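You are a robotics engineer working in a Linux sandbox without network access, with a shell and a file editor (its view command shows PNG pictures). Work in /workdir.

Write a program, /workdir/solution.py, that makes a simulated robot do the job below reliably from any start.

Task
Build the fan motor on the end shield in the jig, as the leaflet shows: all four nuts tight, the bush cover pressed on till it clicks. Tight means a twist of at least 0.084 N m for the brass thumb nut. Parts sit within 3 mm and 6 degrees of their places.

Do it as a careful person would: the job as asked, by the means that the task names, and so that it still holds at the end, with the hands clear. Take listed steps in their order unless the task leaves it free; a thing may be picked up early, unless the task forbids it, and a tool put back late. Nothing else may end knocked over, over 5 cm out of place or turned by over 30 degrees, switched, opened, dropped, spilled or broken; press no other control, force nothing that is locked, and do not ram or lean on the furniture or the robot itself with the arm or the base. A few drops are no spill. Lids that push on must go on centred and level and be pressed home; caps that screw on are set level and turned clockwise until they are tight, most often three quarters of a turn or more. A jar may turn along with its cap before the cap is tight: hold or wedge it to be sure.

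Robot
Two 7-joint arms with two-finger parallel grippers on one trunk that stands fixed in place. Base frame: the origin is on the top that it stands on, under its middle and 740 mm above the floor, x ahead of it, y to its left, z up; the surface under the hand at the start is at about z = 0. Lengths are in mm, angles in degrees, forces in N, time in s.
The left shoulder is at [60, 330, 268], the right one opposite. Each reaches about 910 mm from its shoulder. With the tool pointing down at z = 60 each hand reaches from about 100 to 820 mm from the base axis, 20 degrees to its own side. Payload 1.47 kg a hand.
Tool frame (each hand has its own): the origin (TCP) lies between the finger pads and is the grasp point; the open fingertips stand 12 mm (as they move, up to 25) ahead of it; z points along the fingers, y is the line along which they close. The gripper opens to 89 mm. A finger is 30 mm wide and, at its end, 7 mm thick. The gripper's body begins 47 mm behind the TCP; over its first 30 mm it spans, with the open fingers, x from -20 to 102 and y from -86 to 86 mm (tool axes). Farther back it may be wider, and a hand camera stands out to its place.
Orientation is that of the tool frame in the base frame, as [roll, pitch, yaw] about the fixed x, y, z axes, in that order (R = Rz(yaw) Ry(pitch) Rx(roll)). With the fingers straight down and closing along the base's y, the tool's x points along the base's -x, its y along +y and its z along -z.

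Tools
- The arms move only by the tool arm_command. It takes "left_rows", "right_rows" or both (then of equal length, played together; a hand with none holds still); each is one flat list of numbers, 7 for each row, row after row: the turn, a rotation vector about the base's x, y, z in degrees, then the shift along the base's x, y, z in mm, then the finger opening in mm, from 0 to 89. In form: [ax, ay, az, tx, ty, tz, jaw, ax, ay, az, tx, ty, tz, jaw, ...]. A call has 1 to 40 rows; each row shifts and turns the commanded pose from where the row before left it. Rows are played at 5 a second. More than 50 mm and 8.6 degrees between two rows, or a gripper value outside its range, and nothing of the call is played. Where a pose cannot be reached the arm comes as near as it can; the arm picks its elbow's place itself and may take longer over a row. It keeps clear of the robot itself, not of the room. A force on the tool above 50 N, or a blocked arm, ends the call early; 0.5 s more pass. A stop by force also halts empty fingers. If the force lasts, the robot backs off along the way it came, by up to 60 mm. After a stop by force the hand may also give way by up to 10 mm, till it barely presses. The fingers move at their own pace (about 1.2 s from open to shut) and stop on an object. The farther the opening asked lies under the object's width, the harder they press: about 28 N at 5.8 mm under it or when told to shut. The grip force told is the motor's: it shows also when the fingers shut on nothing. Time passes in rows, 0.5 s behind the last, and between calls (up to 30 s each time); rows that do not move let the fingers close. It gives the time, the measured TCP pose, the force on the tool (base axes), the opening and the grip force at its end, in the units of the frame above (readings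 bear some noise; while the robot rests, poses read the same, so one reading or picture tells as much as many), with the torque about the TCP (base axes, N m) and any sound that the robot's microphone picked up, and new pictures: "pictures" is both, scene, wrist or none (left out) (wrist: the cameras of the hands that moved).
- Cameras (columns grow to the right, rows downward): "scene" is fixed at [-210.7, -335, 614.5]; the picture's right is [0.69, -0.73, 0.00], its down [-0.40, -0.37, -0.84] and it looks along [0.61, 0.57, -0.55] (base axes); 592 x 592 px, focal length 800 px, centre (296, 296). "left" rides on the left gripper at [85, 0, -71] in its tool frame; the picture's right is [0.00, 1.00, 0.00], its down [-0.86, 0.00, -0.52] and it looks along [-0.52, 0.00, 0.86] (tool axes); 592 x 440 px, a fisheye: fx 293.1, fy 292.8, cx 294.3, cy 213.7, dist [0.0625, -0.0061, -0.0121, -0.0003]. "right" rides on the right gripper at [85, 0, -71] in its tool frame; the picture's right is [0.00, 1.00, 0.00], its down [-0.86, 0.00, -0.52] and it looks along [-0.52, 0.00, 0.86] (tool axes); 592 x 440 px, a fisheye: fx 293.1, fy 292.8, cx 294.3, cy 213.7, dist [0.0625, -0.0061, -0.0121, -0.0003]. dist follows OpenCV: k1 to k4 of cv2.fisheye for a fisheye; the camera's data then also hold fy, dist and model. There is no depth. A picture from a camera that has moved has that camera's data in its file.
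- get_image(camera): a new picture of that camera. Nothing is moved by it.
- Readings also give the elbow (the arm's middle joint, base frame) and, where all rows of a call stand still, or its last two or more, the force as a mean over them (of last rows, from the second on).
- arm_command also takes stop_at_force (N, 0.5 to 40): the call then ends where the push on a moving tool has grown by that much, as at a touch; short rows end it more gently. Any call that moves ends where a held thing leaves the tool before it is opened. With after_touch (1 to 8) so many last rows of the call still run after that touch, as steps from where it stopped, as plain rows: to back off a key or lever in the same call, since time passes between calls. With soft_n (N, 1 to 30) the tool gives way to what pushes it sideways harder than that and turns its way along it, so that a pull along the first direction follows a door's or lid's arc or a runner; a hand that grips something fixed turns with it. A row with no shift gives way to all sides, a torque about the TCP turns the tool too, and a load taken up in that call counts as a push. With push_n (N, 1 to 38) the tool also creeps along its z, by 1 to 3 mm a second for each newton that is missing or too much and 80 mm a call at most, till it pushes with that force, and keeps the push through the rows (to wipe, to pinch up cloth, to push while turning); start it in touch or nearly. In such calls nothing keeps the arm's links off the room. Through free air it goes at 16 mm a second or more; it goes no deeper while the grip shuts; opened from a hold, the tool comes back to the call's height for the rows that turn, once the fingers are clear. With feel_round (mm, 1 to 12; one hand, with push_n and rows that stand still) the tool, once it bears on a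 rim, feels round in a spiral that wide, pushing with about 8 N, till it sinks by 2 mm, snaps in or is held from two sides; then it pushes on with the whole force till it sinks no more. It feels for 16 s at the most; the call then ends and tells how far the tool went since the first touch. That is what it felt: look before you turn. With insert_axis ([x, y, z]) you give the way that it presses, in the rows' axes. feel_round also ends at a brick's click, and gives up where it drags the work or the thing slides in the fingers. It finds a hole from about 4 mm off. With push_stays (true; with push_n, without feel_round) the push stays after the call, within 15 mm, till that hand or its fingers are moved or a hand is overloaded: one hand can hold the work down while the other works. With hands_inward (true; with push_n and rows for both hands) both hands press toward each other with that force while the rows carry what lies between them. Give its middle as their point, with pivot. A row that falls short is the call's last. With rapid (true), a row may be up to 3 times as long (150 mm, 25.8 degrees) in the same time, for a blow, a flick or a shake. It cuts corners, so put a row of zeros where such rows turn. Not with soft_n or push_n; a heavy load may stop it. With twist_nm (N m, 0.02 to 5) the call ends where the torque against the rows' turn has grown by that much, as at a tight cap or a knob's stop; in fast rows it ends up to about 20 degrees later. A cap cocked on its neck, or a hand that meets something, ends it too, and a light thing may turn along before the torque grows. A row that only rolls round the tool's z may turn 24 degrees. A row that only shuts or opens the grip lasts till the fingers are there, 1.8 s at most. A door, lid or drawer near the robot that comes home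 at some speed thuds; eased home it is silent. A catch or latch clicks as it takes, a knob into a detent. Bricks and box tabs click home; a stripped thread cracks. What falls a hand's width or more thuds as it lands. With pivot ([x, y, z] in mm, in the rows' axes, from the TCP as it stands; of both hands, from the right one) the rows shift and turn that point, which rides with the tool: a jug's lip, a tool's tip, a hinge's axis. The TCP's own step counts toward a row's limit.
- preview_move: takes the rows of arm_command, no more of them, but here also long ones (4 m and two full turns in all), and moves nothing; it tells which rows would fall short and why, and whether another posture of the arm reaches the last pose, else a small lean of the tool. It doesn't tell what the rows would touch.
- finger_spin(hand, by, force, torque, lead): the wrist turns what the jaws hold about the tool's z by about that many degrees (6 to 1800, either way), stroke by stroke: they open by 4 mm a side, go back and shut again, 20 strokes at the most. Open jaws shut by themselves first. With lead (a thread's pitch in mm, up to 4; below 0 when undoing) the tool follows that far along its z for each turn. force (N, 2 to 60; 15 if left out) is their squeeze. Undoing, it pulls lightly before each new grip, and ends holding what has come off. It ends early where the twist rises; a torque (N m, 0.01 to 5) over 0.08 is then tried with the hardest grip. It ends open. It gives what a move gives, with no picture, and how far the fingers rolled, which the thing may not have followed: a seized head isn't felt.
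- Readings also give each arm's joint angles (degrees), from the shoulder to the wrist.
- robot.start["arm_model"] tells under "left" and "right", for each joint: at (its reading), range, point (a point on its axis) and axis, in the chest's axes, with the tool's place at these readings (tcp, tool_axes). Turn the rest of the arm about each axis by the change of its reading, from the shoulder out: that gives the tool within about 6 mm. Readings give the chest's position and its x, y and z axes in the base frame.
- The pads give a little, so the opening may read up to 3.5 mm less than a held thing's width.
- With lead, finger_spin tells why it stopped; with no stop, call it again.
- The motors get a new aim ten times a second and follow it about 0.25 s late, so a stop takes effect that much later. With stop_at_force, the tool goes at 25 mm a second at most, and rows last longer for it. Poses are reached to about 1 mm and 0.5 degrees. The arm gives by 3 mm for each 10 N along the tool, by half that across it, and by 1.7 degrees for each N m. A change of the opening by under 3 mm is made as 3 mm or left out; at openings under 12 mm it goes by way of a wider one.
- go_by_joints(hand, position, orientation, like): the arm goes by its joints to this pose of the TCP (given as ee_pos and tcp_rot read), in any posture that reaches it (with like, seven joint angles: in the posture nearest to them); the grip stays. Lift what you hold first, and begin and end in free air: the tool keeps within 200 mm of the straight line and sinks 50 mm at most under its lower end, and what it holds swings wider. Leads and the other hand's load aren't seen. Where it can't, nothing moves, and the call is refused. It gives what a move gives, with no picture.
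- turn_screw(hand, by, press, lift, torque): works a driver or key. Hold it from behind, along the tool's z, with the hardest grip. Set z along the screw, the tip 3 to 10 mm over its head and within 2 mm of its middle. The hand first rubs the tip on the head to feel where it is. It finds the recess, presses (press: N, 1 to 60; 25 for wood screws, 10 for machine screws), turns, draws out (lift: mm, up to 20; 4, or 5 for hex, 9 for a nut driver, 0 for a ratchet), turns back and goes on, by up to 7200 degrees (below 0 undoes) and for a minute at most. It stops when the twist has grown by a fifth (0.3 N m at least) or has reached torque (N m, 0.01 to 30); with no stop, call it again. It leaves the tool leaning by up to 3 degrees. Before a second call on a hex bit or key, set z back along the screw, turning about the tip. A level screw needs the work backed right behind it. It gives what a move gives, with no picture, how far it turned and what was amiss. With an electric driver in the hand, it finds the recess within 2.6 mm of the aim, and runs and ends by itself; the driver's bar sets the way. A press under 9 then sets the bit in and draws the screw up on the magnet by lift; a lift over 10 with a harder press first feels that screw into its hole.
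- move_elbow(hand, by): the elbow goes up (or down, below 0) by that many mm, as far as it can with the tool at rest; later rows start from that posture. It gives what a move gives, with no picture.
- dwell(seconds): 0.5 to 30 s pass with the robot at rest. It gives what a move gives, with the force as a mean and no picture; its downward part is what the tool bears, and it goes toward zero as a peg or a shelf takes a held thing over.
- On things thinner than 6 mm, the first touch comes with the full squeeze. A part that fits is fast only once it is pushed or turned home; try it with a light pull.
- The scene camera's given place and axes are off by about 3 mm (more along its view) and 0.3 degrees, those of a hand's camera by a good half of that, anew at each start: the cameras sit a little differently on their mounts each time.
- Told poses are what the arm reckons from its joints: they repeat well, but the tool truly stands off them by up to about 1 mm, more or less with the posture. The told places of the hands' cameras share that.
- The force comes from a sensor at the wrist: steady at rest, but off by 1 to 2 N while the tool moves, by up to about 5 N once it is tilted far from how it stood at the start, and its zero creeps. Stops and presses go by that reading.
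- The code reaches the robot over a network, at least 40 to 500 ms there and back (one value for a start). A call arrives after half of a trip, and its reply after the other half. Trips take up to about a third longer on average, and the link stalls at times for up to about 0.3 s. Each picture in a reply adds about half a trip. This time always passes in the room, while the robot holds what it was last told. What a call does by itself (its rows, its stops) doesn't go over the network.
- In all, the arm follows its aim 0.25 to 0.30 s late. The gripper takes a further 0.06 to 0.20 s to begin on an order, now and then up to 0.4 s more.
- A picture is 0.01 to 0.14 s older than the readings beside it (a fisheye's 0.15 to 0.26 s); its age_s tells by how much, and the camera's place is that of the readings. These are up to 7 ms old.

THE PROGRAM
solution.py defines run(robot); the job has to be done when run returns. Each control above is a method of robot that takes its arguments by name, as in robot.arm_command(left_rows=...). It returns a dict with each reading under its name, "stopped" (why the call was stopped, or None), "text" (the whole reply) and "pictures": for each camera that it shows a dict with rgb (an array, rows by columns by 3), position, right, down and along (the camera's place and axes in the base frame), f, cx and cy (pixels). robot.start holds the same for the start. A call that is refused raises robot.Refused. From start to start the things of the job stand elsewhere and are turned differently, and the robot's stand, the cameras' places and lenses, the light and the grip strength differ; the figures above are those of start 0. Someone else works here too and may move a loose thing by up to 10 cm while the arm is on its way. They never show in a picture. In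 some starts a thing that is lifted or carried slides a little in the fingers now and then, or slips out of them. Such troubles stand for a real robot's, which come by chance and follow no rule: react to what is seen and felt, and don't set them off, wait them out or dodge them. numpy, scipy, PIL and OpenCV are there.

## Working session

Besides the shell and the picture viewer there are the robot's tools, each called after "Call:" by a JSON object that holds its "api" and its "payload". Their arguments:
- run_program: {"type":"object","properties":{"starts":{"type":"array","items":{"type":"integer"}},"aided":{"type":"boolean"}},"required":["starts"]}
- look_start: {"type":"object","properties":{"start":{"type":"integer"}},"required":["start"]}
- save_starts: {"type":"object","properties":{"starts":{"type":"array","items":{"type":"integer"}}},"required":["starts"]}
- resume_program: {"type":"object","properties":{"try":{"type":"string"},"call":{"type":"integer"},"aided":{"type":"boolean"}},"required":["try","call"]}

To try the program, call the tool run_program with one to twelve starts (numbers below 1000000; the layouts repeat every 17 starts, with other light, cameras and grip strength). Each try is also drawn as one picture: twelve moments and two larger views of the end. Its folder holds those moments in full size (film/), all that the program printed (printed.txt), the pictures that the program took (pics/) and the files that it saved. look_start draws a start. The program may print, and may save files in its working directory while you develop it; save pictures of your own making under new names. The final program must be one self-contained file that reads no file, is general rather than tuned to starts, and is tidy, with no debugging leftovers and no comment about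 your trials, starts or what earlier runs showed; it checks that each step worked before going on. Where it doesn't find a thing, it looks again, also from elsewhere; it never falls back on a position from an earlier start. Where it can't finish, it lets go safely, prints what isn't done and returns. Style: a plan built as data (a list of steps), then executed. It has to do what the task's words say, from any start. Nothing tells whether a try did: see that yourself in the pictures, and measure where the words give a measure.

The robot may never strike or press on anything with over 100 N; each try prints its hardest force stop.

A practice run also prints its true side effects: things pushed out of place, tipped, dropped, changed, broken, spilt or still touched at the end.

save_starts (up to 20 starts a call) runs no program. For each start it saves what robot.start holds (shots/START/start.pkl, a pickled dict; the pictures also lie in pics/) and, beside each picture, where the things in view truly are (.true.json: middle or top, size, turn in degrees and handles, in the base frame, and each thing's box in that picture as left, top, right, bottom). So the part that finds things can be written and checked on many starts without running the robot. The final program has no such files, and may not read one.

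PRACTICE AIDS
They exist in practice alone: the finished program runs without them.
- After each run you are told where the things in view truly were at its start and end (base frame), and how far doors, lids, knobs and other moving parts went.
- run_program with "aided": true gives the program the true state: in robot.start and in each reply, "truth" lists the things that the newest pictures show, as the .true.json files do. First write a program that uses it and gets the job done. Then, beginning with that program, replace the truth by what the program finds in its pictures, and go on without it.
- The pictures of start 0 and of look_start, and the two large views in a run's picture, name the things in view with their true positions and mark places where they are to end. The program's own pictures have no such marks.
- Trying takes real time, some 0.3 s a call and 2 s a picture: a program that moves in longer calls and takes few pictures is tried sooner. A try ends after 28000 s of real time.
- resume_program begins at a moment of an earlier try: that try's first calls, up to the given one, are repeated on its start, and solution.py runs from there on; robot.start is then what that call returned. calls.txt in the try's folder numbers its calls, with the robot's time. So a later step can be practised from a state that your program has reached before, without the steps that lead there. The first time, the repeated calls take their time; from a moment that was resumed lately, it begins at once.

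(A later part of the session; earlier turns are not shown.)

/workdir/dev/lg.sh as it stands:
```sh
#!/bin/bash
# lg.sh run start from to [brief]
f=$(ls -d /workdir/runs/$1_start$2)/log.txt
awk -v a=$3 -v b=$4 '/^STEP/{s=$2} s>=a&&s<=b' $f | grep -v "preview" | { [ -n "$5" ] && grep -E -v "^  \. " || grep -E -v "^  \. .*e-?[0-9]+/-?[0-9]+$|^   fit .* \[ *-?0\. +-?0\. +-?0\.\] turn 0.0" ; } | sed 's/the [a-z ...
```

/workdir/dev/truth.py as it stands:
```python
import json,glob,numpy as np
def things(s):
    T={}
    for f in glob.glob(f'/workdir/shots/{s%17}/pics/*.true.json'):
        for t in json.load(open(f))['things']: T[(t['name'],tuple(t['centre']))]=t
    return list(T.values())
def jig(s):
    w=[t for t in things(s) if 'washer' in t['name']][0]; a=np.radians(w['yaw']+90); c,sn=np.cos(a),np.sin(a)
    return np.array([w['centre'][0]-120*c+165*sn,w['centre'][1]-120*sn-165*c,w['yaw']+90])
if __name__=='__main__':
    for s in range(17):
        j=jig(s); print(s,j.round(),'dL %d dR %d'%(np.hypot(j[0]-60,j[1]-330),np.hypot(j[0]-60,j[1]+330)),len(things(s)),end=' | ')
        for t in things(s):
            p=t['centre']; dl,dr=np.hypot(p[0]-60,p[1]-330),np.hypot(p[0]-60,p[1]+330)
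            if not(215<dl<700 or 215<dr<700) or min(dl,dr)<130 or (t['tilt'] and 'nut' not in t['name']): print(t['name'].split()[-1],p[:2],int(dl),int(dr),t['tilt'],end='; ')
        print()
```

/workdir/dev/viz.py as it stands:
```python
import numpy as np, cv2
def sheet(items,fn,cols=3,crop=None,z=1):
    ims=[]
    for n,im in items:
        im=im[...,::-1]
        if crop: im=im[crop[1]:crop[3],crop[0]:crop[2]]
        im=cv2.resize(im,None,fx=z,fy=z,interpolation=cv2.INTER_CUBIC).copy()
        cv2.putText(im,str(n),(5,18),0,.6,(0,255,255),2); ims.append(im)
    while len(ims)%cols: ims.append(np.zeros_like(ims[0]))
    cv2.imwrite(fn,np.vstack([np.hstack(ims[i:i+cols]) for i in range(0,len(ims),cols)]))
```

```bash
cd /workdir; cat runs/026_start26/printed.txt; grep -n "FIRST\|^STEP" runs/026_start26/log.txt; W=200 dev/lg.sh 026 26 4 4 | head -120
```

```text
Taking it anew: the stator has slipped.
Stopped the rotor is not to be seen
1:FIRST 3
47:STEP 0 capacitor call 61 t 82 real 392
72:STEP 1 bush call 85 t 151 real 460
106:STEP 2 felt ring call 118 t 215 real 539
140:STEP 3 stator call 151 t 276 real 645
193:STEP 4 rotor call 206 t 381 real 805
STEP 4 rotor call 206 t 381 real 805
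 INSPECT rotor@[365.  296.2  15.2] ax[-0.81, 0.58, 0.0] yaw145 -> rotor@[364.6 298.3  15.2] ax[-0.8, 0.59, 0.0] yaw144 score 0.43 TRUE [404.0, 269.0, 15.0] yaw 55.0 tilt 90 z [-3.0, 34.0]
 TAKE r SHIFT rotor@[364.6 298.3  15.2] ax[-0.8, 0.59, 0.0] yaw144 [ 62. 694.  35.  81.   0.] > [ 76. 498.  35. -43.   0.]
  . 226 412s r 16r j0 stop_at=2 [181.  153.3  34.8] F [ 0.4 -0.5 -1.6] w 30.7 27.3 e1/-2 TOUCH
 INSPECT rotor@[201.  166.3  15.2] ax[0.84, 0.54, 0.0] yaw-57 -> rotor@[198.8 164.6  15.2] ax[0.85, 0.53, 0.0] yaw-58 score 0.46 TRUE [161.0, 140.0, 15.0] yaw -57.0 tilt 90 z [-3.0, 34.0]
 TAKE r use rotor@[198.8 164.6  15.2] ax[0.85, 0.53, 0.0] yaw-58 [ 76. 500.  31. -44. -20.] > [ 12. 432.  31.  62.  70.]
  . 243 438s r go_by_joints [ 481.7 -238.3  160.7] F [ 0.5 -0.2 -1.8] w 30.7 28.3 e-11/-2 OFF [ 12.  -2.   0. 131.   0.  51. -62.] [ 24.  -2. -11. 131.  -1.  51. -61.]
  . 250 447s r 5r j0 stop_at=4 [ 484.  -238.8   54.3] F [ 0.8 -0.7 -1.6] w 30.4 27.1 e-0/12 TOUCH
 INSPECT rotor@[ 488.1 -223.8   49.2] up yaw74 -> None score 0.11 TRUE [550.0, -129.0, 19.0] yaw -39.0 tilt 90 z [0.0, 37.0]
 INSPECT rotor@[161.5 140.7  15.2] ax[-0.84, -0.54, 0.0] yaw-147 -> None score 0.11 TRUE [550.0, -129.0, 19.0] yaw -39.0 tilt 90 z [0.0, 37.0]
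 TROUBLE fit the rotor is not to be seen
STOPPED the rotor is not to be seen
END t 1123 real 1368
```

```bash
cd /workdir; awk '/^STEP 4/{p=1} p' runs/026_start26/log.txt | cut -c1-210 | head -90; ls runs/026_start26/pics | tail -70 | grep png | tr '\n' ' '
```

```text
STEP 4 rotor call 206 t 381 real 805
  . 209 383s r 1r j42 [300.3  63.8 139.2] F [ 0.3 -0.5 -0.3] w 42.1 0.0 e-0/0
  . 211 385s r go_by_joints [342.5 174.5 124.7] F [ 0.3 -0.5  0.1] w 42.1 0.0 e1/-1
  . 212 387s r go_by_joints [375.8 288.5 109.5] F [ 0.4 -0.5 -0.3] w 41.6 0.0 e-1/1
  . 213 389s r 1r j42 [376.  288.5  86.3] F [ 0.4 -0.4 -0.1] w 42.1 0.1 e-1/1
  . 214 391s r 2r j42 picture=wrist [375.8 288.6  84.9] F [ 0.3 -0.3 -0.1] w 41.6 0.1 e-1/1
 INSPECT rotor@[365.  296.2  15.2] ax[-0.81, 0.58, 0.0] yaw145 -> rotor@[364.6 298.3  15.2] ax[-0.8, 0.59, 0.0] yaw144 score 0.43 TRUE [404.0, 269.0, 15.0] yaw 55.0 tilt 90 z [-3.0, 34.0]
 TAKE r SHIFT rotor@[364.6 298.3  15.2] ax[-0.8, 0.59, 0.0] yaw144 [ 62. 694.  35.  81.   0.] > [ 76. 498.  35. -43.   0.]
  . 217 395s r 1r j42 [384. 284.  85.] F [ 0.2 -0.4  0. ] w 42.1 0.1 e-1/1
  . 218 398s r 13r j42 stop_at=5 [383.9 284.1  34. ] F [ 0.4 -0.6  0.1] w 41.6 0.1 e-0/-0
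  . 219 399s r 1r j0 [383.8 284.2  34.4] F [ 0.1 -0.5  0.1] w 30.7 28.1 e-0/1
  . 220 400s r 3r j0 [383.8 284.2  34.4] F [ 0.  -0.5  0.3] w 30.7 27.8 e-0/-0
  . 221 402s r 7r j0 [383.5 283.8  85.4] F [ 0.4 -0.5 -2. ] w 30.7 28.4 e0/-1
  . 223 405s r go_by_joints [273.1 226.1  75.3] F [ 0.4 -0.3 -1.6] w 30.7 27.9 e1/-3
  . 224 407s r go_by_joints [180.8 153.5  65. ] F [ 0.5 -0.5 -1.6] w 30.7 28.0 e1/-1
  . 225 409s r 5r j0 stop_at=4 [181.  153.2  42.9] F [ 0.4 -0.5 -1.5] w 30.7 27.7 e1/-2
  . 226 412s r 16r j0 stop_at=2 [181.  153.3  34.8] F [ 0.4 -0.5 -1.6] w 30.7 27.3 e1/-2 TOUCH
  . 227 414s r 1r j42 [181.1 153.4  35. ] F [ 0.5 -0.5  0.2] w 42.4 0.0 e1/-2
  . 228 415s r 6r j42 [181.  153.1  79.7] F [ 0.3 -0.8 -0.2] w 42.4 0.1 e2/-2
  . 232 417s r go_by_joints [204.6 168.8  93.3] F [ 0.5 -0.6  0. ] w 42.4 0.1 e2/-1
  . 233 418s r 2r j42 picture=wrist [204.7 168.9  93.7] F [ 0.5 -0.5 -0.2] w 42.4 0.1 e2/-2
 INSPECT rotor@[201.  166.3  15.2] ax[0.84, 0.54, 0.0] yaw-57 -> rotor@[198.8 164.6  15.2] ax[0.85, 0.53, 0.0] yaw-58 score 0.46 TRUE [161.0, 140.0, 15.0] yaw -57.0 tilt 90 z [-3.0, 34.0]
 TAKE r use rotor@[198.8 164.6  15.2] ax[0.85, 0.53, 0.0] yaw-58 [ 76. 500.  31. -44. -20.] > [ 12. 432.  31.  62.  70.]
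  . 235 423s r 1r j42 [202.6 167.2  94.1] F [ 0.7  0.  -0.3] w 42.4 0.1 e2/-2
  . 236 427s r 17r j42 stop_at=5 [183.9 154.9  30.8] F [ 0.7 -0.3 -0.1] w 42.4 0.0 e3/-4
  . 237 428s r 1r j0 [183.9 154.9  30.7] F [ 0.5 -0.6  0.4] w 30.7 27.9 e3/-4
  . 238 429s r 3r j0 [183.9 154.9  30.7] F [ 0.6 -0.4  0.1] w 30.7 27.9 e3/-4
  . 239 432s r 9r j0 [203.4 167.1  93.6] F [ 0.7 -0.1 -2. ] w 30.7 27.9 e3/-3
  . 241 433s r 2r j0 [203.3 166.5 161. ] F [ 0.3 -0.3 -1.4] w 30.7 27.7 e3/-4
  . 242 436s r go_by_joints [406.7  -5.1 161. ] F [ 1.   0.2 -1.8] w 30.7 28.3 e1/-1
  . 243 438s r go_by_joints [ 481.7 -238.3  160.7] F [ 0.5 -0.2 -1.8] w 30.7 28.3 e-11/-2 OFF [ 12.  -2.   0. 131.   0.  51. -62.] [ 24.  -2. -11. 131.  -1.  51. -61.]
  . 244 439s r go_by_joints [ 482.4 -238.1  161.3] F [ 0.4 -0.4 -2. ] w 30.7 28.1 e-2/-0
  . 245 441s r go_by_joints [ 483.2 -238.7  160.9] F [ 0.4 -0.7 -1.9] w 30.7 28.0 e-1/2
  . 246 442s r go_by_joints [ 482.7 -238.8  160.8] F [ 0.5 -0.7 -1.8] w 30.7 27.6 e-7/4
  . 247 443s r go_by_joints [ 482.9 -238.3  160.6] F [ 1.2 -0.5 -1.8] w 30.7 28.0 e-1/6
  . 248 445s r 3r j0 [ 484.8 -235.6   72.6] F [-3.7  1.5 29.8] w 30.7 27.6 e-0/10
  . 249 446s r 1r j0 [ 483.5 -239.5   60. ] F [-2.   0.8 26.2] w 30.7 27.8 e-0/12
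  . 250 447s r 5r j0 stop_at=4 [ 484.  -238.8   54.3] F [ 0.8 -0.7 -1.6] w 30.4 27.1 e-0/12 TOUCH
  . 251 448s r 1r j42 [ 483.9 -239.2   54.6] F [ 0.5 -0.7 -0.1] w 42.9 0.2 e-0/12
  . 252 450s r 6r j42 [ 483.8 -239.4  100.1] F [ 0.5 -0.8 -0.1] w 42.9 0.1 e-0/9
  . 255 451s r 1r j19 [ 484.  -239.4  100. ] F [ 0.4 -0.8 -0.2] w 18.7 0.1 e-0/9
  . 257 452s r 2r j19 [ 483.8 -240.2  151.2] F [ 0.7 -0.8  0.6] w 18.7 0.1 e-1/6
  . 258 454s r go_by_joints [ 484.3 -239.7  150.2] F [ 0.6 -0.6  0.2] w 18.7 0.1 e2/5
  . 259 455s r go_by_joints [ 484.1 -239.4  150.2] F [ 0.4 -0.6 -0.5] w 18.7 0.0 e7/6
  . 260 456s r go_by_joints [ 484.  -238.8  150.5] F [ 0.5 -0.6 -0.2] w 18.7 0.0 e2/2
  . 261 457s r go_by_joints [ 484.2 -239.   150.7] F [ 0.4 -0.3 -0.2] w 18.7 0.0 e6/1
  . 262 460s r go_by_joints [ 488.9 -223.1  153.7] F [ 0.5 -0.3 -0.4] w 18.7 0.0 e7/-0
  . 263 460s r 2r j19 picture=wrist [ 488.8 -223.3  153.6] F [ 0.5 -0.4 -0.4] w 18.7 0.1 e7/0
 INSPECT rotor@[ 488.1 -223.8   49.2] ax[0.0, -0.0, 1.0] yaw74 -> None score 0.11 TRUE [550.0, -129.0, 19.0] yaw -39.0 tilt 90 z [0.0, 37.0]
  . 265 465s r go_by_joints [ 435.8 -399.1  216.1] F [ 0.5 -0.6 -0.2] w 18.7 0.0 e-1/-1
  . 266 466s r go_by_joints [ 322.3 -514.4  278.3] F [ 0.7 -0.6  0. ] w 18.7 0.0 e-0/0
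  . 267 468s r go_by_joints [ 190.7 -554.8  339.8] F [ 0.7 -0.4 -0.2] w 18.7 0.0 e-1/-6
  . 270 469s l 1r j42 [243.7 513.6 340. ] F [ 0.2 -0.1 -0.6] w 42.9 0.1 e-1/6
  . 272 472s l go_by_joints [294.  292.8 216.4] F [ 0.5  0.1 -0.6] w 42.4 0.0 e0/-1
  . 273 474s l go_by_joints [157.  138.7  93.3] F [ 0.4 -0.4 -0.1] w 42.9 0.0 e1/-13
  . 274 475s l 2r j42 picture=wrist [157.3 138.5  93.5] F [ 0.3 -0.5 -0.2] w 42.9 0.1 e1/-13
 INSPECT rotor@[161.5 140.7  15.2] ax[-0.84, -0.54, 0.0] yaw-147 -> None score 0.11 TRUE [550.0, -129.0, 19.0] yaw -39.0 tilt 90 z [0.0, 37.0]
  . 276 478s l 1r j88 [157.3 138.6  93.4] F [ 0.3 -0.5  0. ] w 87.6 0.1 e1/-13
  . 278 480s l go_by_joints [201.9  97.5 187.3] F [ 0.2 -0.3 -0.7] w 87.6 0.0 e1/-5
  . 279 481s l go_by_joints [254.1  63.1 280.3] F [ 0.3  0.  -0.8] w 87.6 0.0 e2/-5
  . 280 482s l 2r j88 [253.6  63.6 280.1] F [ 0.4 -0.1 -0.7] w 87.6 0.0 e2/-7
  . 281 483s l 2r j88 picture=wrist [253.6  63.5 280.2] F [ 0.4 -0.2 -0.7] w 87.6 0.0 e2/-7
  . 284 485s l 2r j88 [254.1  63.6 280.9] F [ 0.1 -0.3 -0.7] w 87.6 0.1 e2/-6
  . 285 487s l go_by_joints [312.4 117.5 280.2] F [ 0.3 -0.4 -0.6] w 87.6 0.3 e2/-5
  . 286 488s l 2r j88 [312.8 118.1 280.3] F [ 0.3 -0.5 -0.6] w 87.6 0.2 e8/-27
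  . 287 489s l 2r j88 picture=wrist [312.7 117.9 280.6] F [ 0.2 -0.6 -0.5] w 87.6 0.0 e8/-27
  . 290 491s l 2r j88 [313.  117.6 280.6] F [ 0.3 -0.3 -0.9] w 87.6 0.1 e2/-7
  . 291 494s l go_by_joints [339.7 155.  280.3] F [ 0.2 -0.4 -0.7] w 87.6 0.1 e-0/2
  . 292 496s l 2r j88 [340.  154.8 280.2] F [ 0.2 -0.1 -0.7] w 87.6 0.0 e-6/22
  . 293 496s l 2r j88 picture=wrist [339.9 154.7 280.2] F [ 0.  -0.3 -0.7] w 87.6 0.1 e-6/21
  . 296 498s l 2r j88 [339.5 154.5 280.7] F [ 0.5  0.  -0.7] w 87.6 0.0 e-0/0
  . 297 500s l go_by_joints [183.4  23.8 280.3] F [ 0.3 -0.2 -0.5] w 87.6 0.0 e1/-3
  . 298 501s l 2r j88 [183.4  23.7 279.9] F [ 0.1 -0.2 -0.7] w 87.6 0.0 e-5/17
  . 299 502s l 2r j88 picture=wrist [183.5  23.6 280. ] F [ 0.1 -0.2 -0.8] w 87.6 0.0 e-5/16
  . 302 503s l 2r j88 [183.6  23.4 280.4] F [ 0.3 -0.4 -0.5] w 87.6 0.1 e1/-4
  . 303 507s l go_by_joints [140.1   9.9 279.9] F [ 0.4 -0.3 -0.7] w 87.6 0.0 e3/-8
  . 304 508s l 2r j88 [140.2   9.4 280.3] F [ 0.2 -0.5 -0.3] w 87.6 0.1 e9/-31
  . 305 509s l 2r j88 picture=wrist [139.9   9.6 280.3] F [ 0.3 -0.5 -0.4] w 87.6 0.0 e9/-30
  . 308 511s l 2r j88 [139.2   8.8 280.3] F [ 0.2 -0.9 -0.5] w 87.6 0.1 e4/-11
  . 309 513s l go_by_joints [374.3 228.5 280.5] F [ 0.2 -0.5 -0.4] w 87.6 0.0 e0/0
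  . 310 514s l 2r j88 [374.  227.8 279.9] F [ 0.3 -0.4 -0.1] w 87.6 0.1 e0/-2
  . 311 515s l 2r j88 picture=wrist [374.  227.8 279.8] F [ 0.4 -0.5 -0.2] w 87.6 0.1 e0/-2
  . 313 517s l 2r j88 [373.7 227.8 280.7] F [ 0.3 -0.4 -0.6] w 87.6 0.2 e0/-1
  . 314 518s l go_by_joints [347.1 399.1 310. ] F [ 0.3 -0.4 -1. ] w 87.6 0.0 e-0/1
  . 315 520s l go_by_joints [243.6 514.1 340.3] F [ 0.3 -0.3 -0.4] w 87.6 0.0 e-1/6
  . 317 522s r 1r j88 [ 190.6 -554.9  339.6] F [ 0.7 -0.2  0.1] w 87.9 0.2 e-1/-5
  . 319 524s r go_by_joints [ 334.7 -401.   319.3] F [ 0.7 -0.5  0.1] w 87.9 0.0 e0/1
  . 320 526s r go_by_joints [ 324.1 -173.   299.8] F [ 0.7 -0.6  0. ] w 87.9 0.1 e0/0
  . 321 527s r go_by_joints [140.   -9.4 280.3] F [ 0.7 -0.5  0. ] w 87.9 0.0 e2/8
  . 322 528s r 2r j88 [140.   -9.6 279.8] F [ 0.6 -0.4  0. ] w 87.9 0.1 e8/29
650_right.png 655_right.png 660_right.png 665_right.png 671_right.png 676_right.png 681_right.png 686_right.png 694_left.png 699_left.png 705_left.png 710_left.png 715_left.png 720_left.png 730_right.png 735_right.png 745_left.png 753_right.png 761_left.png 769_right.png 777_left.png 785_right.png 794_left.png 799_left.png 807_right.png 812_right.png 817_right.png 822_right.png 827_right.png 833_right.png 838_right.png 843_right.png 848_right.png 853_right.png 858_right.png 
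```

```bash
cd /workdir; cat src/c_vision.py; grep -h "INSPECT rotor" runs/02[0-6]_*/log.txt | grep -o "score [0-9.]*" | sort | uniq -c | awk '{printf "%s:%s ", $3,$1}'
```

```text
# ---------------------------------------------------------------- pictures

TRIALS = np.random.default_rng(0).normal(size=(3000, 6)) * np.linspace(0, 1.3, 3000)[:, None] ** 0.5


def sample(image, pixels, blend=cv2.INTER_LINEAR):
    pixels = np.atleast_2d(pixels).astype(np.float32)
    grid = pixels.reshape(len(pixels), -1, 2)
    values = cv2.remap(image, grid, None, blend, borderMode=cv2.BORDER_REPLICATE)
    return values.reshape(pixels.shape[:-1] + image.shape[2:])


def tone(rgb):
    """Brightness, redness and blueness, all as logarithms."""
    logs = np.log(np.maximum(rgb, 0) + 6)
    return np.stack([logs.mean(-1), logs[..., 0] - logs[..., 1], logs[..., 2] - logs[..., 1]], -1)


class View:
    """A hand camera's picture, and where it was taken from."""

    def __init__(self, picture, tool, width, mount):
        self.rgb = cv2.GaussianBlur(picture["rgb"].astype(np.float32), (0, 0), 0.7)
        self.focal = np.array([picture["f"], picture["fy"]])
        self.middle = np.array([picture["cx"], picture["cy"]])
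        self.lens = np.polynomial.Polynomial([0, 1, *np.c_[np.zeros(4), picture["dist"]].ravel()])
        self.tool, self.width = tool, width
        self.pose = tool @ mount
        self.eye = self.pose[:3, 3]
        self.hand = Body(hand_shape(round(width)), tool)
        self.slopes = [cv2.Sobel(self.rgb, -1, *order, scale=1 / 8) for order in ((1, 0), (0, 1))]

    def project(self, points):
        local = apply(inv(self.pose), points)
        off_axis = np.minimum(np.arctan2(norm(local[..., :2], axis=-1), local[..., 2]), 1.3)
        return self.middle + self.focal * unit(local[..., :2]) * self.lens(off_axis)[..., None]

    def locate(self, pixels, height):
        """Where the rays of these pixels come down to that height."""
        flat = (pixels - self.middle) / self.focal
        angles = np.linspace(0, 1.3, 200)
        off_axis = np.interp(norm(flat, axis=-1, keepdims=True), self.lens(angles), angles)
        ray = np.concatenate([unit(flat) * np.sin(off_axis), np.cos(off_axis)], -1) @ self.pose[:3, :3].T
        return self.eye + ray * (height - self.eye[2]) / np.minimum(ray[..., 2:], -0.05)

    def shows(self, points, blockers=(), margin=1.5):
        pixels = self.project(points)
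        shown = (pixels > 3).all(-1) & (pixels < np.array(self.rgb.shape[1::-1]) - 4).all(-1)
        shown &= norm((pixels - self.middle) / self.focal, axis=-1) < 1.12
        for blocker in blockers:
            shown[shown] = ~blocker.hides(points[shown], self.eye, margin)
        return shown

    @cached_property
    def ground(self):
        """The point of the bench behind every other pixel."""
        rows, columns = np.mgrid[:self.rgb.shape[0]:2, :self.rgb.shape[1]:2]
        return self.locate(np.dstack([columns, rows]) + 0.5, 0)

    def open_ground(self, known):
        """Marks the pixels that show the bench, or something on it other than the known bodies."""
        shown = self.shows(self.ground, [self.hand, *known], 3) & (norm(self.ground - self.eye, axis=-1) < 750)
        return cv2.resize(shown.astype(np.float32), self.rgb.shape[1::-1], interpolation=cv2.INTER_NEAREST)

    def mat_tone(self, ground):
        away = norm(self.ground - self.tool[:3, 3] * (1, 1, 0), axis=-1) + 1e4 * (ground[::2, ::2] == 0)
        return np.median(tone(self.rgb[::2, ::2][away <= max(250, np.percentile(away, 1))]), axis=0)

    def edges_near(self, pixels, normals, reach):
        """How strong an edge runs across each normal, in half pixels from -reach to reach."""
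        spots = pixels[:, None] + np.arange(-reach, reach + 0.1, 0.5)[:, None] * normals[:, None]
        across, down = (sample(slope, spots, cv2.INTER_CUBIC) for slope in self.slopes)
        x, y = normals.T[..., None, None]
        return np.maximum(norm(across * x + down * y, axis=-1) - 0.5 * norm(down * x - across * y, axis=-1), 0)

    def fit(self, body, spread, blockers=(), axes=np.eye(4)):
        """Lays a body's edges on those of the picture. The spread tells how far it may be off along
        and about the axes. Returns the body where it is seen, and the share of its edges found."""
        about = axes.copy()
        about[:3, 3] = body.middle
        spread, state = np.array(spread, float), np.zeros(6)

        def guess():
            return body.moved(about @ frame(*np.reshape(state * spread, (2, 3))) @ inv(about))

        for reach in (None, 2.5, 2, 1.5, 1.5):
            points, tangents = guess().outline(self.eye)
            shown = self.shows(points, blockers)
            if shown.sum() < 12:
                return body, 0
            points, tangents = points[shown], tangents[shown]
            pixels = self.project(points)
            normals = unit(self.project(points + 0.1 * tangents) - pixels)[:, ::-1] * (-1, 1)
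            pull = np.stack([10 * ((self.project(points + 0.1 * axis) - pixels) * normals).sum(1)
                             for axis in about[:3, :3].T], 1)
            effect = np.c_[pull, np.radians(np.cross(apply(inv(about), points), pull))] * spread
            if reach is None:
                state = self.rough_fit(pixels, normals, effect)
                continue
            offset, trust = self.nearest_edges(pixels, normals, reach)
            step = np.zeros(6)
            for _ in range(6):
                miss = offset - effect @ step
                weight = 3 * trust / (1 + (miss / (0.35 * reach)) ** 2) ** 2
                step += np.linalg.solve(effect.T * weight @ effect + np.eye(6),
                                        effect.T @ (weight * miss) - state - step)
            state = state + step
        gaps = norm(pixels[:, None] - pixels, axis=-1) * norm(body.middle - self.eye) / self.focal[0]
        crowding = np.exp(-(gaps / 0.9) ** 2).sum(1)
        return guess(), np.average(trust * (abs(offset - effect @ step) < 0.8), weights=1 / crowding)

    def rough_fit(self, pixels, normals, effect):
        reach = int(np.clip(3 * norm(effect, axis=1).max(), 3, 30))
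        strength = self.edges_near(pixels, normals, reach)
        strength = (strength / (cv2.dilate(strength, np.ones((1, 9))) + 2)) ** 2
        places = np.clip(np.rint(2 * (TRIALS @ effect.T + reach)).astype(int), 0, 4 * reach)
        votes = strength[np.arange(len(pixels)), places].mean(1)
        return TRIALS[np.argmax(votes - 0.005 * (TRIALS ** 2 * effect.any(0)).sum(1))]

    def nearest_edges(self, pixels, normals, reach):
        strength = self.edges_near(pixels, normals, reach + 0.5)
        before, here, after = strength[:, :-2], strength[:, 1:-1], strength[:, 2:]
        offsets = np.arange(-reach, reach + 0.1, 0.5)
        peaks = here * (here >= before) * (here > after)
        best = np.arange(len(pixels)), np.argmax(peaks * np.exp(-(offsets / reach) ** 2), axis=1)
        between = 0.25 * (before - after)[best] / np.minimum((before + after - 2 * here)[best], -1e-6)
        return offsets[best[1]] + np.clip(between, -0.25, 0.25), peaks[best] ** 2 / (peaks[best] ** 2 + 9)


class Search:
    """What a picture shows on the bench besides the known bodies."""

    def __init__(self, view, known):
        self.view = view
        self.ground = view.open_ground(known)
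        self.mat = view.mat_tone(self.ground)
        bright, red, blue = np.moveaxis(tone(cv2.GaussianBlur(view.rgb, (0, 0), 0.6)) - self.mat, -1, 0)
        other = (np.hypot(red, blue) > 0.125) | (bright < -0.85) | (bright > 0.55)
        other = cv2.morphologyEx((other * self.ground).astype(np.uint8), cv2.MORPH_CLOSE, np.ones((2, 2)))
        outlines = cv2.findContours(other, cv2.RETR_EXTERNAL, cv2.CHAIN_APPROX_NONE)[0]
        self.things = cv2.drawContours(other, outlines, -1, 1, cv2.FILLED) * self.ground

    def blobs(self):
        """The middle and the half width, in pixels, of each thick spot."""
        depth = cv2.GaussianBlur(cv2.distanceTransform(self.things.astype(np.uint8), cv2.DIST_L2, 5), (0, 0), 1)
        while depth.max() > 1.6:
            row, column = np.unravel_index(depth.argmax(), depth.shape)
            yield np.array([column, row]), depth[row, column]
            cv2.circle(depth, (int(column), int(row)), int(1.4 * depth[row, column] + 2), 0, cv2.FILLED)

    def match(self, body, slack):
        """Slides a body's picture by up to slack pixels. Returns how well its top covers a thing with
        nothing round it, the body at that place, and the tone that it covers. Sides are left out, as
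        they mirror the mat."""
        solids = [apply(body.pose, wireframe((solid,))) for solid in body.shape]
        pixels = self.view.project(np.vstack(solids))
        corner = np.floor(pixels.min(0)).astype(int) - 6
        size = np.ceil(pixels.max(0)).astype(int) + 7 - corner
        top, whole = np.zeros((2, *size[::-1]), np.float32)
        for points in solids:
            pixels = np.rint(self.view.project(points) - corner).astype(np.int32)
            high = points[:, 2] >= points[:, 2].max() - min(0.55 * np.ptp(points[:, 2]), 9)
            cv2.fillConvexPoly(top, cv2.convexHull(pixels[high]), 1)
            cv2.fillConvexPoly(whole, cv2.convexHull(pixels), 1)
        halo = cv2.dilate(whole, np.ones((9, 9))) - cv2.dilate(whole, np.ones((3, 3)))

        def cut(image, start, extent):
            return cv2.warpAffine(image, np.c_[np.eye(2), -start], tuple(map(int, extent)), flags=cv2.INTER_NEAREST)

        (covered, spilt), (seen, seen_round) = (
            [cv2.matchTemplate(cut(image, corner - slack, size + 2 * slack), mask, cv2.TM_CCORR) / mask.sum()
             for mask in (top, halo)] for image in (self.things, self.ground))
        scores = covered / np.maximum(seen, 0.3) ** 0.7 - spilt / np.maximum(seen_round, 0.3)
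        shift = np.array(np.unravel_index(scores.argmax(), scores.shape)[::-1]) - slack
        weight = top * cut(self.things, corner + shift, size) + 1e-6
        colour = np.tensordot(weight, cut(self.view.rgb, corner + shift, size), 2) / weight.sum()
        middle = body.middle
        place = self.view.locate(self.view.project(middle) + shift, middle[2])
        return scores.max(), body.moved(frame(place - middle)), tone(colour) - self.mat

    def likeness(self, thing, slack):
        score, thing, colour = self.match(thing, slack)
        return score * tone_likeness(colour, thing.part), thing

    def sees(self, thing):
        """The share of a thing that this picture shows."""
        return sample(self.ground, self.view.project(thing.points)).mean()

    def misses(self, thing):
        """Whether the picture shows that a thing is gone from its place."""
        if self.sees(thing) < 0.85:
            return False
        score, _, colour = self.match(thing, 6)
        return score < 0.15 or tone_likeness(colour, thing.part) < 0.07

    def guesses(self, parts, known):
        """For each blob that is no known thing and each part that it may be, where that part would be."""
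        view = self.view
        for pixel, half_width in self.blobs():
            if any(thing.hides(view.locate(pixel, 0), view.eye, 3) for thing in known):
                continue
            patch = cv2.getRectSubPix(view.rgb, (int(1.5 * half_width) + 1,) * 2, pixel.astype(float))
            colour = tone(patch.mean((0, 1))) - self.mat
            size = half_width * norm(view.locate(pixel, 15) - view.eye) / view.focal[0]
            for part in parts:
                expected = np.sort(np.ptp(wireframe(part.shape[:1]), axis=0)[:2])[0] / 2
                if not 0.45 < size / expected < 2.2 or tone_likeness(colour, part) < 0.1:
                    continue
                for ways in part.resting():
                    tries = [self.likeness(self.placed(thing, pixel), 2 + int(half_width / 2)) for thing in ways]
                    chosen = []
                    for score, thing in sorted(tries, key=itemgetter(0), reverse=True):
                        if score > 0.25 and all(turn_between(thing.pose, other) > 25 for other in chosen):
                            chosen.append(thing.pose)
                            yield view.fit(thing, (2.5, 2.5, 0, 0, 0, 5), [view.hand])
                        if len(chosen) == (5 if part is ROTOR else 1):
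                            break

    def placed(self, body, pixel):
        """The body with the top of its first solid at that pixel."""
        points = apply(body.pose, wireframe(body.shape[:1]))
        top = np.append(points[:, :2].mean(0), points[:, 2].max())
        return body.moved(frame(self.view.locate(pixel, top[2]) - top))


def tone_likeness(colour, part):
    return 1 / (1 + norm((colour - part.tone) / (1.1, 0.2, 0.22)) ** 4)


def identify(searches, wanted, known=()):
    """The new things that agree best with all these pictures, for as many wanted parts as are seen."""
    ranked = []
    for search in searches:
        for thing, share in search.guesses(dict.fromkeys(wanted), known):
            witnesses = [other for other in searches if other is search or other.sees(thing) > 0.85]
            score = np.average([other.likeness(thing, 3)[0] for other in witnesses],
                               weights=[norm(other.view.eye - thing.middle) ** -2 for other in witnesses])
            usual = thing.part is ROTOR or thing.upright != (thing.part is NUT)
            nearness = 1 - norm(search.view.eye - thing.middle) / 3000
            ranked.append((score * (0.25 + share) * nearness * (1 if usual else 0.8), thing))
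    wanted, found = list(wanted), []
    for score, thing in sorted(ranked, key=itemgetter(0), reverse=True):
        clear = all(min(other.distance(thing.middle), thing.distance(other.middle)) > 3 for other in (*known, *found))
        if score > 0.3 and thing.part in wanted and clear:
            wanted.remove(thing.part)
            found.append(thing)
    return found


def find_jig(views):
    """The jig's pose: the motor's axis, with x toward the capacitor's pocket."""
    fits = [(0, None)]
    for view in views:
        search = Search(view, [Body(ROBOT, np.eye(4))])
        for pixel, half_width in search.blobs():
            if not 40 < half_width * norm(view.locate(pixel, 20) - view.eye) / view.focal[0] < 90:
                continue
            jigs = [Body(JIG[:1], frame(turn=(0, 0, yaw))) for yaw in range(0, 90, 6)]
            score, jig, _ = max((search.match(search.placed(jig, pixel), 15) for jig in jigs), key=itemgetter(0))
            for yaw in range(0, 360, 90) if score > 0.5 else ():
                pose = jig.pose @ frame((10, 0, 0), (0, 0, yaw)) @ frame((-10, 0, 0))
                body, share = view.fit(Body(JIG + REAR_SHIELD, pose), (5, 5, 0, 0, 0, 3), [view.hand])
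                fits.append((share * search.sees(body), body.pose))
    share, pose = max(fits, key=itemgetter(0))
    return pose if share > 0.4 else None


def find_leaflet(views, jig):
    """The pose of the middle of the leaflet's lower edge, where its pale sheet meets the mat."""
    sheet = [(0.5 * z, y, z) for z in (3, 8) for y in range(-203, 204, 29)]
    sheet += [(0.5 * z, y, z) for z in (5, 15, 25) for y in (-205, 205)]
    mat = [(-4, y, 0) for y in range(-203, 204, 29)] + [(x, y, 0) for x in (0, 5, 10) for y in (-218, 218)]
    maps = []
    for view in views:
        search = Search(view, [Body(ROBOT, np.eye(4)), Body(JIG + RACK + WALLS, jig)])
        bright, red, _ = np.moveaxis(tone(view.rgb) - search.mat, -1, 0)
        pale = np.clip(np.minimum(bright / 0.4, red / 0.15), 0, 1) * 2 - 1
        maps.append(np.dstack([pale * search.ground, search.ground]).astype(np.float32))
    pose, score = jig, 0
    for grid in ((range(120, 290, 5), range(-200, 201, 40), range(-14, 15, 2)),
                 (range(-6, 7, 2), range(-80, 81, 4), range(-2, 3))):
        poses = [pose @ frame((x, y, 0), (0, 0, yaw)) for x, y, yaw in product(*grid)]
        points = np.array([apply(option, sheet + mat) for option in poses])
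        votes = sum(sample(image, view.project(points)) for view, image in zip(views, maps))
        scores = (votes[..., 0] / (votes[..., 1] + 0.3) * np.repeat([1, -1], [len(sheet), len(mat)])).mean(1)
        pose, score = poses[scores.argmax()], scores.max()
    return pose if score > 0.4 else None


def find_tip(view, jig, sway, blockers):
    """The shift from the motor's axis to the shaft's tip, which may lean that far aside."""
    blockers = [*blockers, Body((Round(4, 0, 108),), jig)]
    shifts = [(x, y, 0) for x, y in product(1.2 * np.arange(-3, 4), repeat=2) if np.hypot(x, y) < sway]
    fits = [view.fit(Body(SHAFT_TIP, frame(shift) @ jig), (0.8, 0.8, 0, 0, 0, 0), blockers) for shift in shifts]
    tip, _ = max(fits, key=lambda fit: fit[1] - 0.01 * apart(fit[0].pose, jig))
    return frame((tip.pose - jig)[:3, 3])


def examine(view, thing, expected):
    """Tries each way in which a thing may rest about there on a close picture, and favours the expected one.
    Returns the thing as it is seen, and how well."""
    def refined(guess, favour):
        for spread in (3, 1):
            guess, share = view.fit(guess, (spread, spread, 0, 0, 0, 2 * spread), [view.hand])
        return guess, favour * share * ((2 + shading(view, guess)) / 3 if thing.part is NUT and share else 1)

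    pixel = view.project(thing.middle)
    ways = [way.settled(thing.floor) for side in thing.part.resting() for way in side]
    others = [thing, *(way.moved(frame(view.locate(pixel, way.middle[2]) - way.middle)) for way in ways)]
    tries = [refined(expected, 1.1), *(refined(other, 1) for other in others if not expected.on_post)]
    return max(tries, key=itemgetter(1))


def shading(view, nut):
    """How well the bright spots on a nut are those that face up; its other faces mirror the dark mat."""
    pixels = view.project(nut.points)
    pixels = np.dstack(np.meshgrid(*np.linspace(pixels.min(0), pixels.max(0), 30).T)).reshape(-1, 2)
    rays = view.locate(pixels, 0) - view.eye
    enter, leave = nut.shape[0].crossing(apply(inv(nut.pose), view.eye), rays @ nut.pose[:3, :3], -0.5)
    points = (view.eye + rays * enter[:, None])[enter < leave]
    upward = nut.distance(points + (0, 0, 0.05)) - nut.distance(points)
    return np.corrcoef(upward, tone(sample(view.rgb, pixels[enter < leave]))[:, 0])[0, 1]


def hollowness(view, nut):
    """How much darker than the rest of it the middle of the end is that is taken for a nut's top."""
    nut, _ = view.fit(nut, (0.7, 0.7, 0, 0, 0, 2), [view.hand])
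    x, y = np.mgrid[-4.5:4.6:0.5, -4.5:4.6:0.5].reshape(2, -1)
    x, y = x[np.hypot(x, y) < 4.6], y[np.hypot(x, y) < 4.6]
    bright = tone(sample(view.rgb, view.project(apply(nut.pose, np.c_[x, y, 0 * x + nut.part.height]))))[:, 0]
    return np.median(bright) - np.percentile(bright[np.hypot(x, y) < 2.6], 15)
0.11:2 0.14:1 0.43:1 0.46:1 0.53:1 0.59:1 0.64:4 0.65:1 0.67:3 0.68:5 0.69:4 0.70:3 0.71:5 0.72:1 0.73:3 0.74:1 0.75:2 0.76:2 0.77:3 0.78:1 0.79:2 0.80:6 0.81:2 0.82:3 0.83:1 0.84:1 0.85:1 0.86:3 0.87:1 
```

View /workdir/runs/026_start26/pics/214_right.png

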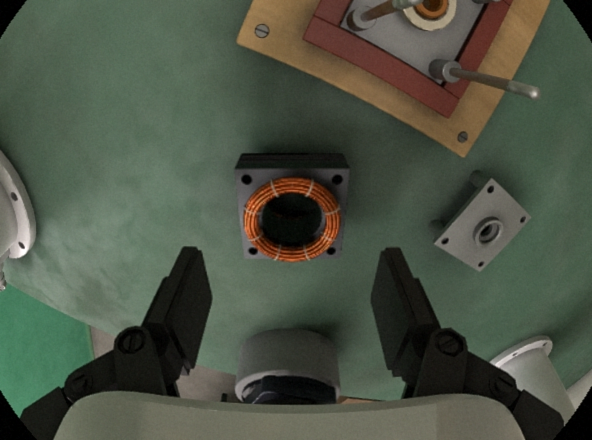

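```bash
cd /workdir; cat dev/T.py; cat dev/wrap.py | head -80; ls runs/026_start26/pics/*.png | xargs -n1 basename | tr '\n' ' ' | cut -c1-700
```

```text
import sys,pickle,glob,os,time; sys.path.insert(0,'/workdir/dev')
for f in sorted(glob.glob('/workdir/src/*.py')): exec(compile(open(f).read(),f,'exec'))
from viz import sheet
import truth as TR
np.set_printoptions(precision=2,suppress=True,linewidth=200)
NAMES={'bronze bush':BUSH,'wound stator':STATOR,'cage rotor':ROTOR,'blue spacer':SPACER,'front end shield':FRONT_SHIELD,'white shaft collar':COLLAR,'box capacitor':CAPACITOR,'brass thumb nut':NUT,'black bush cover':COVER,'felt oil ring':FELT,'red fibre washer':WASHER}
def true_pose(t):
    p=NAMES[t['name']]; h=t['size'][2]
    if t['tilt']>45: return frame(t['centre'],(0,0,t['yaw']+((90 if t['centre'][:2]==[404,268] else -90) if p is ROTOR else 0)))@frame(turn=(0,-90,0))@frame((0,0,-h/2))
    return frame((*t['centre'][:2],t['foot_top_z'][0]),(0,0,t['yaw']+(90 if p is CAPACITOR else 0)))
def sets():
    for d in sorted(glob.glob('/workdir/runs/01[03]_start*')): yield int(d.split('start')[1]),pickle.load(open(d+'/P.pkl','rb'))
def mk(c,mount=None): return View(c,c['tool'],c['w'],CAMERA if mount is None else mount)
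def overlay(v,bodies,size=300,pad=10,col=((0,255,255),(255,0,255)),blockers=()):
    uv=[v.project(p[v.shows(p,blockers)]) for p in (b.outline(v.eye)[0] for b in bodies)]; a=np.vstack(uv)
    if not len(a): return np.zeros((size,size,3),np.uint8)
    lo,hi=a.min(0)-pad,a.max(0)+pad; c=(lo+hi)/2; h=max(hi-lo)/2; k=size/(2*h); A=np.array([[k,0,-k*(c[0]-h)],[0,k,-k*(c[1]-h)]])
    im=cv2.warpAffine(v.rgb,A,(size,size),flags=cv2.INTER_CUBIC); im=(255*(np.clip(im,0,255)/255.)**.7).astype(np.uint8)
    for i,u in enumerate(uv):
        for p in u: cv2.circle(im,tuple(np.round((A@[*p,1])*16).astype(int)),10,col[i%len(col)],-1,cv2.LINE_AA,4)
    return im
def leaflet_true(s):
    for _,P in sets():
        if _%17!=s%17: continue
        for n,c in P.items():
            if n[0] in 'lrc':
                for t in c['truth']:
                    if 'leaflet' in t['name']: return frame((*t['centre'][:2],0),(0,0,t['yaw']+90))@frame((-96.5,0,0))
def known_true(s,P):
    J=P['J']; K=[Body(ROBOT,np.eye(4)),Body(JIG+REAR_SHIELD+RACK+WALLS+BEYOND_BENCH,J)]
    K+=[Body(p.shape,J@frame((120,y,20))) for p,y in ((WASHER,165),(FELT,220),(FELT,275))]
    L=leaflet_true(s)
    return K+([Body(LEAFLET,L)] if L is not None else [Body(LEAFLET,J@frame((190,0,0)))])

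def calibrated():
    if os.path.exists('/workdir/dev/cal.pkl'): C=pickle.load(open('/workdir/dev/cal.pkl','rb'))
    else:
        C={}
        for s,P in sets():
            for h in ('left','right'):
                vs=[mk(c) for n,c in P.items() if n[0]==h[0]]
                sh=np.median([-(inv(v.tool)@v.fit(Body(pad_shape(v.width),v.tool),(1.5,1.5,1.5,0,0,0),axes=v.tool)[0].pose)[:3,3] for v in vs],0)
                M=frame(sh)@CAMERA
                cs=[mk(c,M) for n,c in P.items() if n[0]=='c' and c['hand']==h and c['of']['name']=='jig']
                z=np.mean([v.fit(Body(JIG+REAR_SHIELD,P['J']),(2,2,2,0,0,1),[v.hand])[0].pose[2,3] for v in cs]) if cs else -.5
                C[s,h]=(M,z)
        pickle.dump(C,open('/workdir/dev/cal.pkl','wb'))
    for s,P in sets():
        V={}
        for n,c in P.items():
            if n[0] in 'lrc':
                M,z=C[s,c['hand']]; V[n]=View(c,raised(c['tool'],-z),c['w'],M); V[n].truth=[t for t in c['truth'] if t['name'] in NAMES]; V[n].of=c.get('of')
        yield s,P,V
W=[CAPACITOR,BUSH,BUSH,STATOR,ROTOR,SPACER,FRONT_SHIELD,NUT,NUT,NUT,NUT,COVER,COLLAR]
LEAF={0:(225,-8,-3),1:(223,52,-2),2:(220,-20,0),3:(223,-4,-1),4:(177,-36,-6),5:(217,-32,4),6:(205,94,0),7:(216,59,-4),8:(235,12,0),9:(202,-4,-2),10:(226,-8,3),11:(225,-28,2),12:(235,-88,1),13:(210,-76,-2),14:(207,8,1),15:(222,56,4),16:(219,20,-2)}
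def leaflet_true(s):
    j=TR.jig(s); l=LEAF[s%17]; return frame((*j[:2],0),(0,0,j[2]))@frame((*l[:2],0),(0,0,l[2]))
def tthings(ts): return [Thing(NAMES[t['name']].shape,true_pose(t),NAMES[t['name']]) for t in ts if t['name'] in NAMES]

import hashlib
PARTS={p.name:p for p in NAMES.values()}
def meta(d):
    out=[]
    with open(d+'/meta.pkl','rb') as f:
        while True:
            try: out.append(pickle.load(f))
            except EOFError: return out
def shots(d):
    ims={}
    for f in glob.glob(d+'/pics/*.png'):
        im=np.ascontiguousarray(cv2.imread(f)[...,::-1]); ims[hashlib.md5(im.tobytes()).hexdigest()]=im
    out=[]
    for m in meta(d):
        if m['kind']=='shot' and m['md5'] in ims:
            m['cam']['rgb']=ims[m['md5']]; m['view']=View(m['cam'],m['tool'],m['w'],m['mount']); out.append(m)
    return out
def bench_of(st):
    b=Bench((),st['room_jig'],st['leaflet'],[s.part for s in PLAN]); b.motor=Body(b.motor.shape,st['jig'])
    for s in PLAN[:st['step']]: b.build(s)
    b.loose=[Thing(PARTS[n].shape,p,PARTS[n],k) for n,p,k in st['loose']]; return b


# ======== development wrapper ========
import pickle as _pk, hashlib as _hl, time as _tm, traceback as _tb
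np.set_printoptions(precision=1, suppress=True, linewidth=250)
_LOG = open('log.txt', 'w'); _META = open('meta.pkl', 'wb'); _T0 = _tm.time()
_N = {'bronze bush':BUSH,'wound stator':STATOR,'cage rotor':ROTOR,'blue spacer':SPACER,'front end shield':FRONT_SHIELD,'white shaft collar':COLLAR,'box capacitor':CAPACITOR,'brass thumb nut':NUT,'black bush cover':COVER,'felt oil ring':FELT,'red fibre washer':WASHER}
class _S: n = 0; truth = None; job = None; clock = 0; tag = ''; step = -1
def log(*a): print(*a, file=_LOG, flush=True)
def _save(**k): _pk.dump(k, _META); _META.flush()
def _d(t): return f'{t.part.name}@{t.middle} ax{t.pose[:3,2].round(2).tolist()} yaw{bearing(t.pose[:3,0]):.0f}'
def _true(t):
    c = [x for x in _S.truth or [] if _N.get(x['name']) is t.part]
    return min(c, key=lambda x: norm(x['centre'] - t.middle)) if c else None
def _ts(t):
    x = _true(t); return '' if not x else f"TRUE {x['centre']} yaw {x['yaw']} tilt {x['tilt']} z {x['foot_top_z']}"
def _aside(o, h):
    b = np.array([60, 330 if h == 'left' else -330, 0]); w = o[h+'_ee_pos'] + Rotation.from_euler('xyz', o[h+'_tcp_rot'], degrees=True).apply((0, 0, -247))
    return np.cross(unit((w - b) * (1, 1, 0)), o[h+'_elbow'] - b)[2]
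class _Proxy:
    def __init__(s, r): s.r = r; s.start = r.start; s.Refused = r.Refused
    def __getattr__(s, name):
        def call(**kw):
            try: o = getattr(s.r, name)(**kw)
            except s.Refused as e: log('  REFUSED', name, e); raise
            finally: _S.n += 1
            h = kw.get('hand') or ('left' if 'left_rows' in kw else 'right'); rows = kw.get(h + '_rows', [])
            ex = [l[:230] for l in o['text'].split('\n') if not l.startswith(('left_', 'right_', 'chest', 'clock', 'left joints', 'right joints', 'truth', 'head pan', 'hardest press', 'stops so far'))]
            ex = ['TOUCH' if 'as was asked' in l else l for l in ex]
            if name == 'preview_move':
                if 'every row' not in o['text']: log('  .', _S.n, 'preview', h[0], ex)
                return o
            if o.get('pictures'): _S.truth = o.get('truth')
            _S.clock = o['clock']; opt = {k: v for k, v in kw.items() if 'rows' not in k and k not in ('hand', 'like', 'orientation', 'position')}
            log('  .', _S.n, f"{o['clock']:.0f}s", h[0], name if name != 'arm_command' else f'{len(rows)//7}r j{rows[-1]:.0f}', *(f'{k[:7]}={v}' for k, v in opt.items()), np.array(o[h+'_ee_pos']), 'F', np.array(o[h+'_contact_force']), 'w', o[h+'_width'], o[h+'_finger_force'], 'e%.0f/%.0f' % (o[h+'_joint angles'][2], _aside(o, h)), *ex, *(['OFF', np.round(kw['like']), np.round(o[h+'_joint angles'])] if 'like' in kw and max(abs(np.subtract(kw['like'], o[h+'_joint angles']))) > 8 else []))
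            return o
        return call
def _trace(cls, name, before=None, after=None):
    f = getattr(cls, name)
    def g(*a, **k):
        old = _S.tag
        if cls is Job and name != 'check_load': _S.tag = name
        try:
            if before: before(*a, **k)
            r = f(*a, **k)
            if after: after(r, *a, **k)
            return r
        finally: _S.tag = old
    setattr(cls, name, g)
def _state(job):
    b = job.bench
    return b and dict(jig=b.motor.pose, leaflet=b.room[-1].pose, room_jig=b.room[len(ROBOT)].pose, loose=[(t.part.name, t.pose, t.ends_known) for t in b.loose], step=len(PLAN) - len(b.unfitted), mounts=[a.mount for a in job.arms], homes=[a.home for a in job.arms], jaws=[a.jaw for a in job.arms])
def _shot(r, arm):
    _save(kind='shot', n=_S.n, tag=_S.tag, md5=_hl.md5(r[0]['rgb'].tobytes()).hexdigest(), cam={k: v for k, v in r[0].items() if k != 'rgb'}, tool=r[1], w=r[2], mount=arm.mount, hand=arm.name, truth=_S.truth, state=_state(_S.job), load=arm.hold and (arm.hold.load.part.name, arm.hold.load.pose, arm.hold.width))
_trace(Arm, 'shoot', after=_shot)
def _init(r, job, robot): _S.job = job
_trace(Job, '__init__', after=_init)
def _fit(job, step):
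    st = _state(job); log(f"STEP {st['step']} {step.part.name} call {_S.n} t {_S.clock:.0f} real {_tm.time()-_T0:.0f}"); _save(kind='step', n=_S.n, state=st)
_trace(Job, 'fit', before=_fit)
_trace(Job, 'survey', after=lambda r, job, *a: log('SURVEY jig', job.bench.motor.pose[:3, 3], round(bearing(job.bench.motor.pose[:3, 0]), 1), 'missing', [p.name for p in job.bench.missing()]))
_trace(Job, 'find'); _trace(Job, 'fetch'); _trace(Job, 'set_down')
_trace(Job, 'take', before=lambda job, t, m: log(' TAKE', m.arm.name[0], 'use' if m.hold.useful else 'SHIFT', _d(t), m.arm.stance(m.grasp).round(), '>', m.arm.stance(m.release).round()))
_trace(Bench, 'inspect', after=lambda r, b, v, t: log(' INSPECT', _d(t), '->', r and _d(r), 'score %.2f' % _S.score, _ts(r or t)))
def _cl(job, arm): _S.before = arm.hold.load
_trace(Job, 'check_load', before=_cl, after=lambda r, job, arm, *a: arm.hold and log(' LOAD shift', arm.hold.load.middle - _S.before.middle, 'lean %.1f' % arm.hold.upright_lean, _d(arm.load), _ts(arm.load)))
_trace(Job, 'insert', after=lambda r, job, arm, rel, step: log(' INSERTED', r, 'height %.1f' % job.height(arm, step), 'off', apply(inv(job.bench.motor.pose), arm.load.pose[:3, 3]) - step.seat))
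def _vf(r, view, body, *a, **k):
    if body.shape is SHAFT_TIP: return
    if _S.tag in ('insert', 'set_down') or _S.tag == 'survey' and a[0][2] == 2: log('   fit', getattr(getattr(body, 'part', None), 'name', len(body.shape)), 'share %.2f' % r[1], r[0].middle - body.middle, 'turn %.1f' % turn_between(r[0].pose, body.pose))
_ft = find_tip
def find_tip(*a):
    r = _ft(*a); log('   TIP', r[:3, 3]); return r
_ex = examine
def examine(*a):
    r = _ex(*a); _S.score = r[1]; return r
_trace(Arm, 'calibrate', after=lambda r, arm, *a: log('CAL', arm.name, arm.mount[:3, 3] - CAMERA[:3, 3]))
_trace(View, 'fit', after=_vf)
def _after(r, job, step):
    if AIDED_CHECK and _S.truth is not None:
000_left.png 000_right.png 000_scene.png 008_left.png 010_left.png 013_right.png 016_right.png 032_left.png 039_left.png 044_left.png 048_left.png 058_right.png 065_right.png 070_right.png 074_right.png 087_left.png 097_left.png 117_right.png 128_right.png 156_left.png 168_left.png 188_left.png 214_right.png 223_right.png 248_right.png 268_right.png 300_right.png 312_left.png 319_left.png 325_left.png 332_left.png 338_left.png 344_left.png 350_left.png 363_right.png 369_right.png 379_left.png 389_right.png 398_left.png 408_right.png 417_left.png 426_right.png 436_left.png 442_left.png 451_right.png 457_right.png 463_right.png 470_right.png 476_right.png 482_right.png 488_right.png 494_right.
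```

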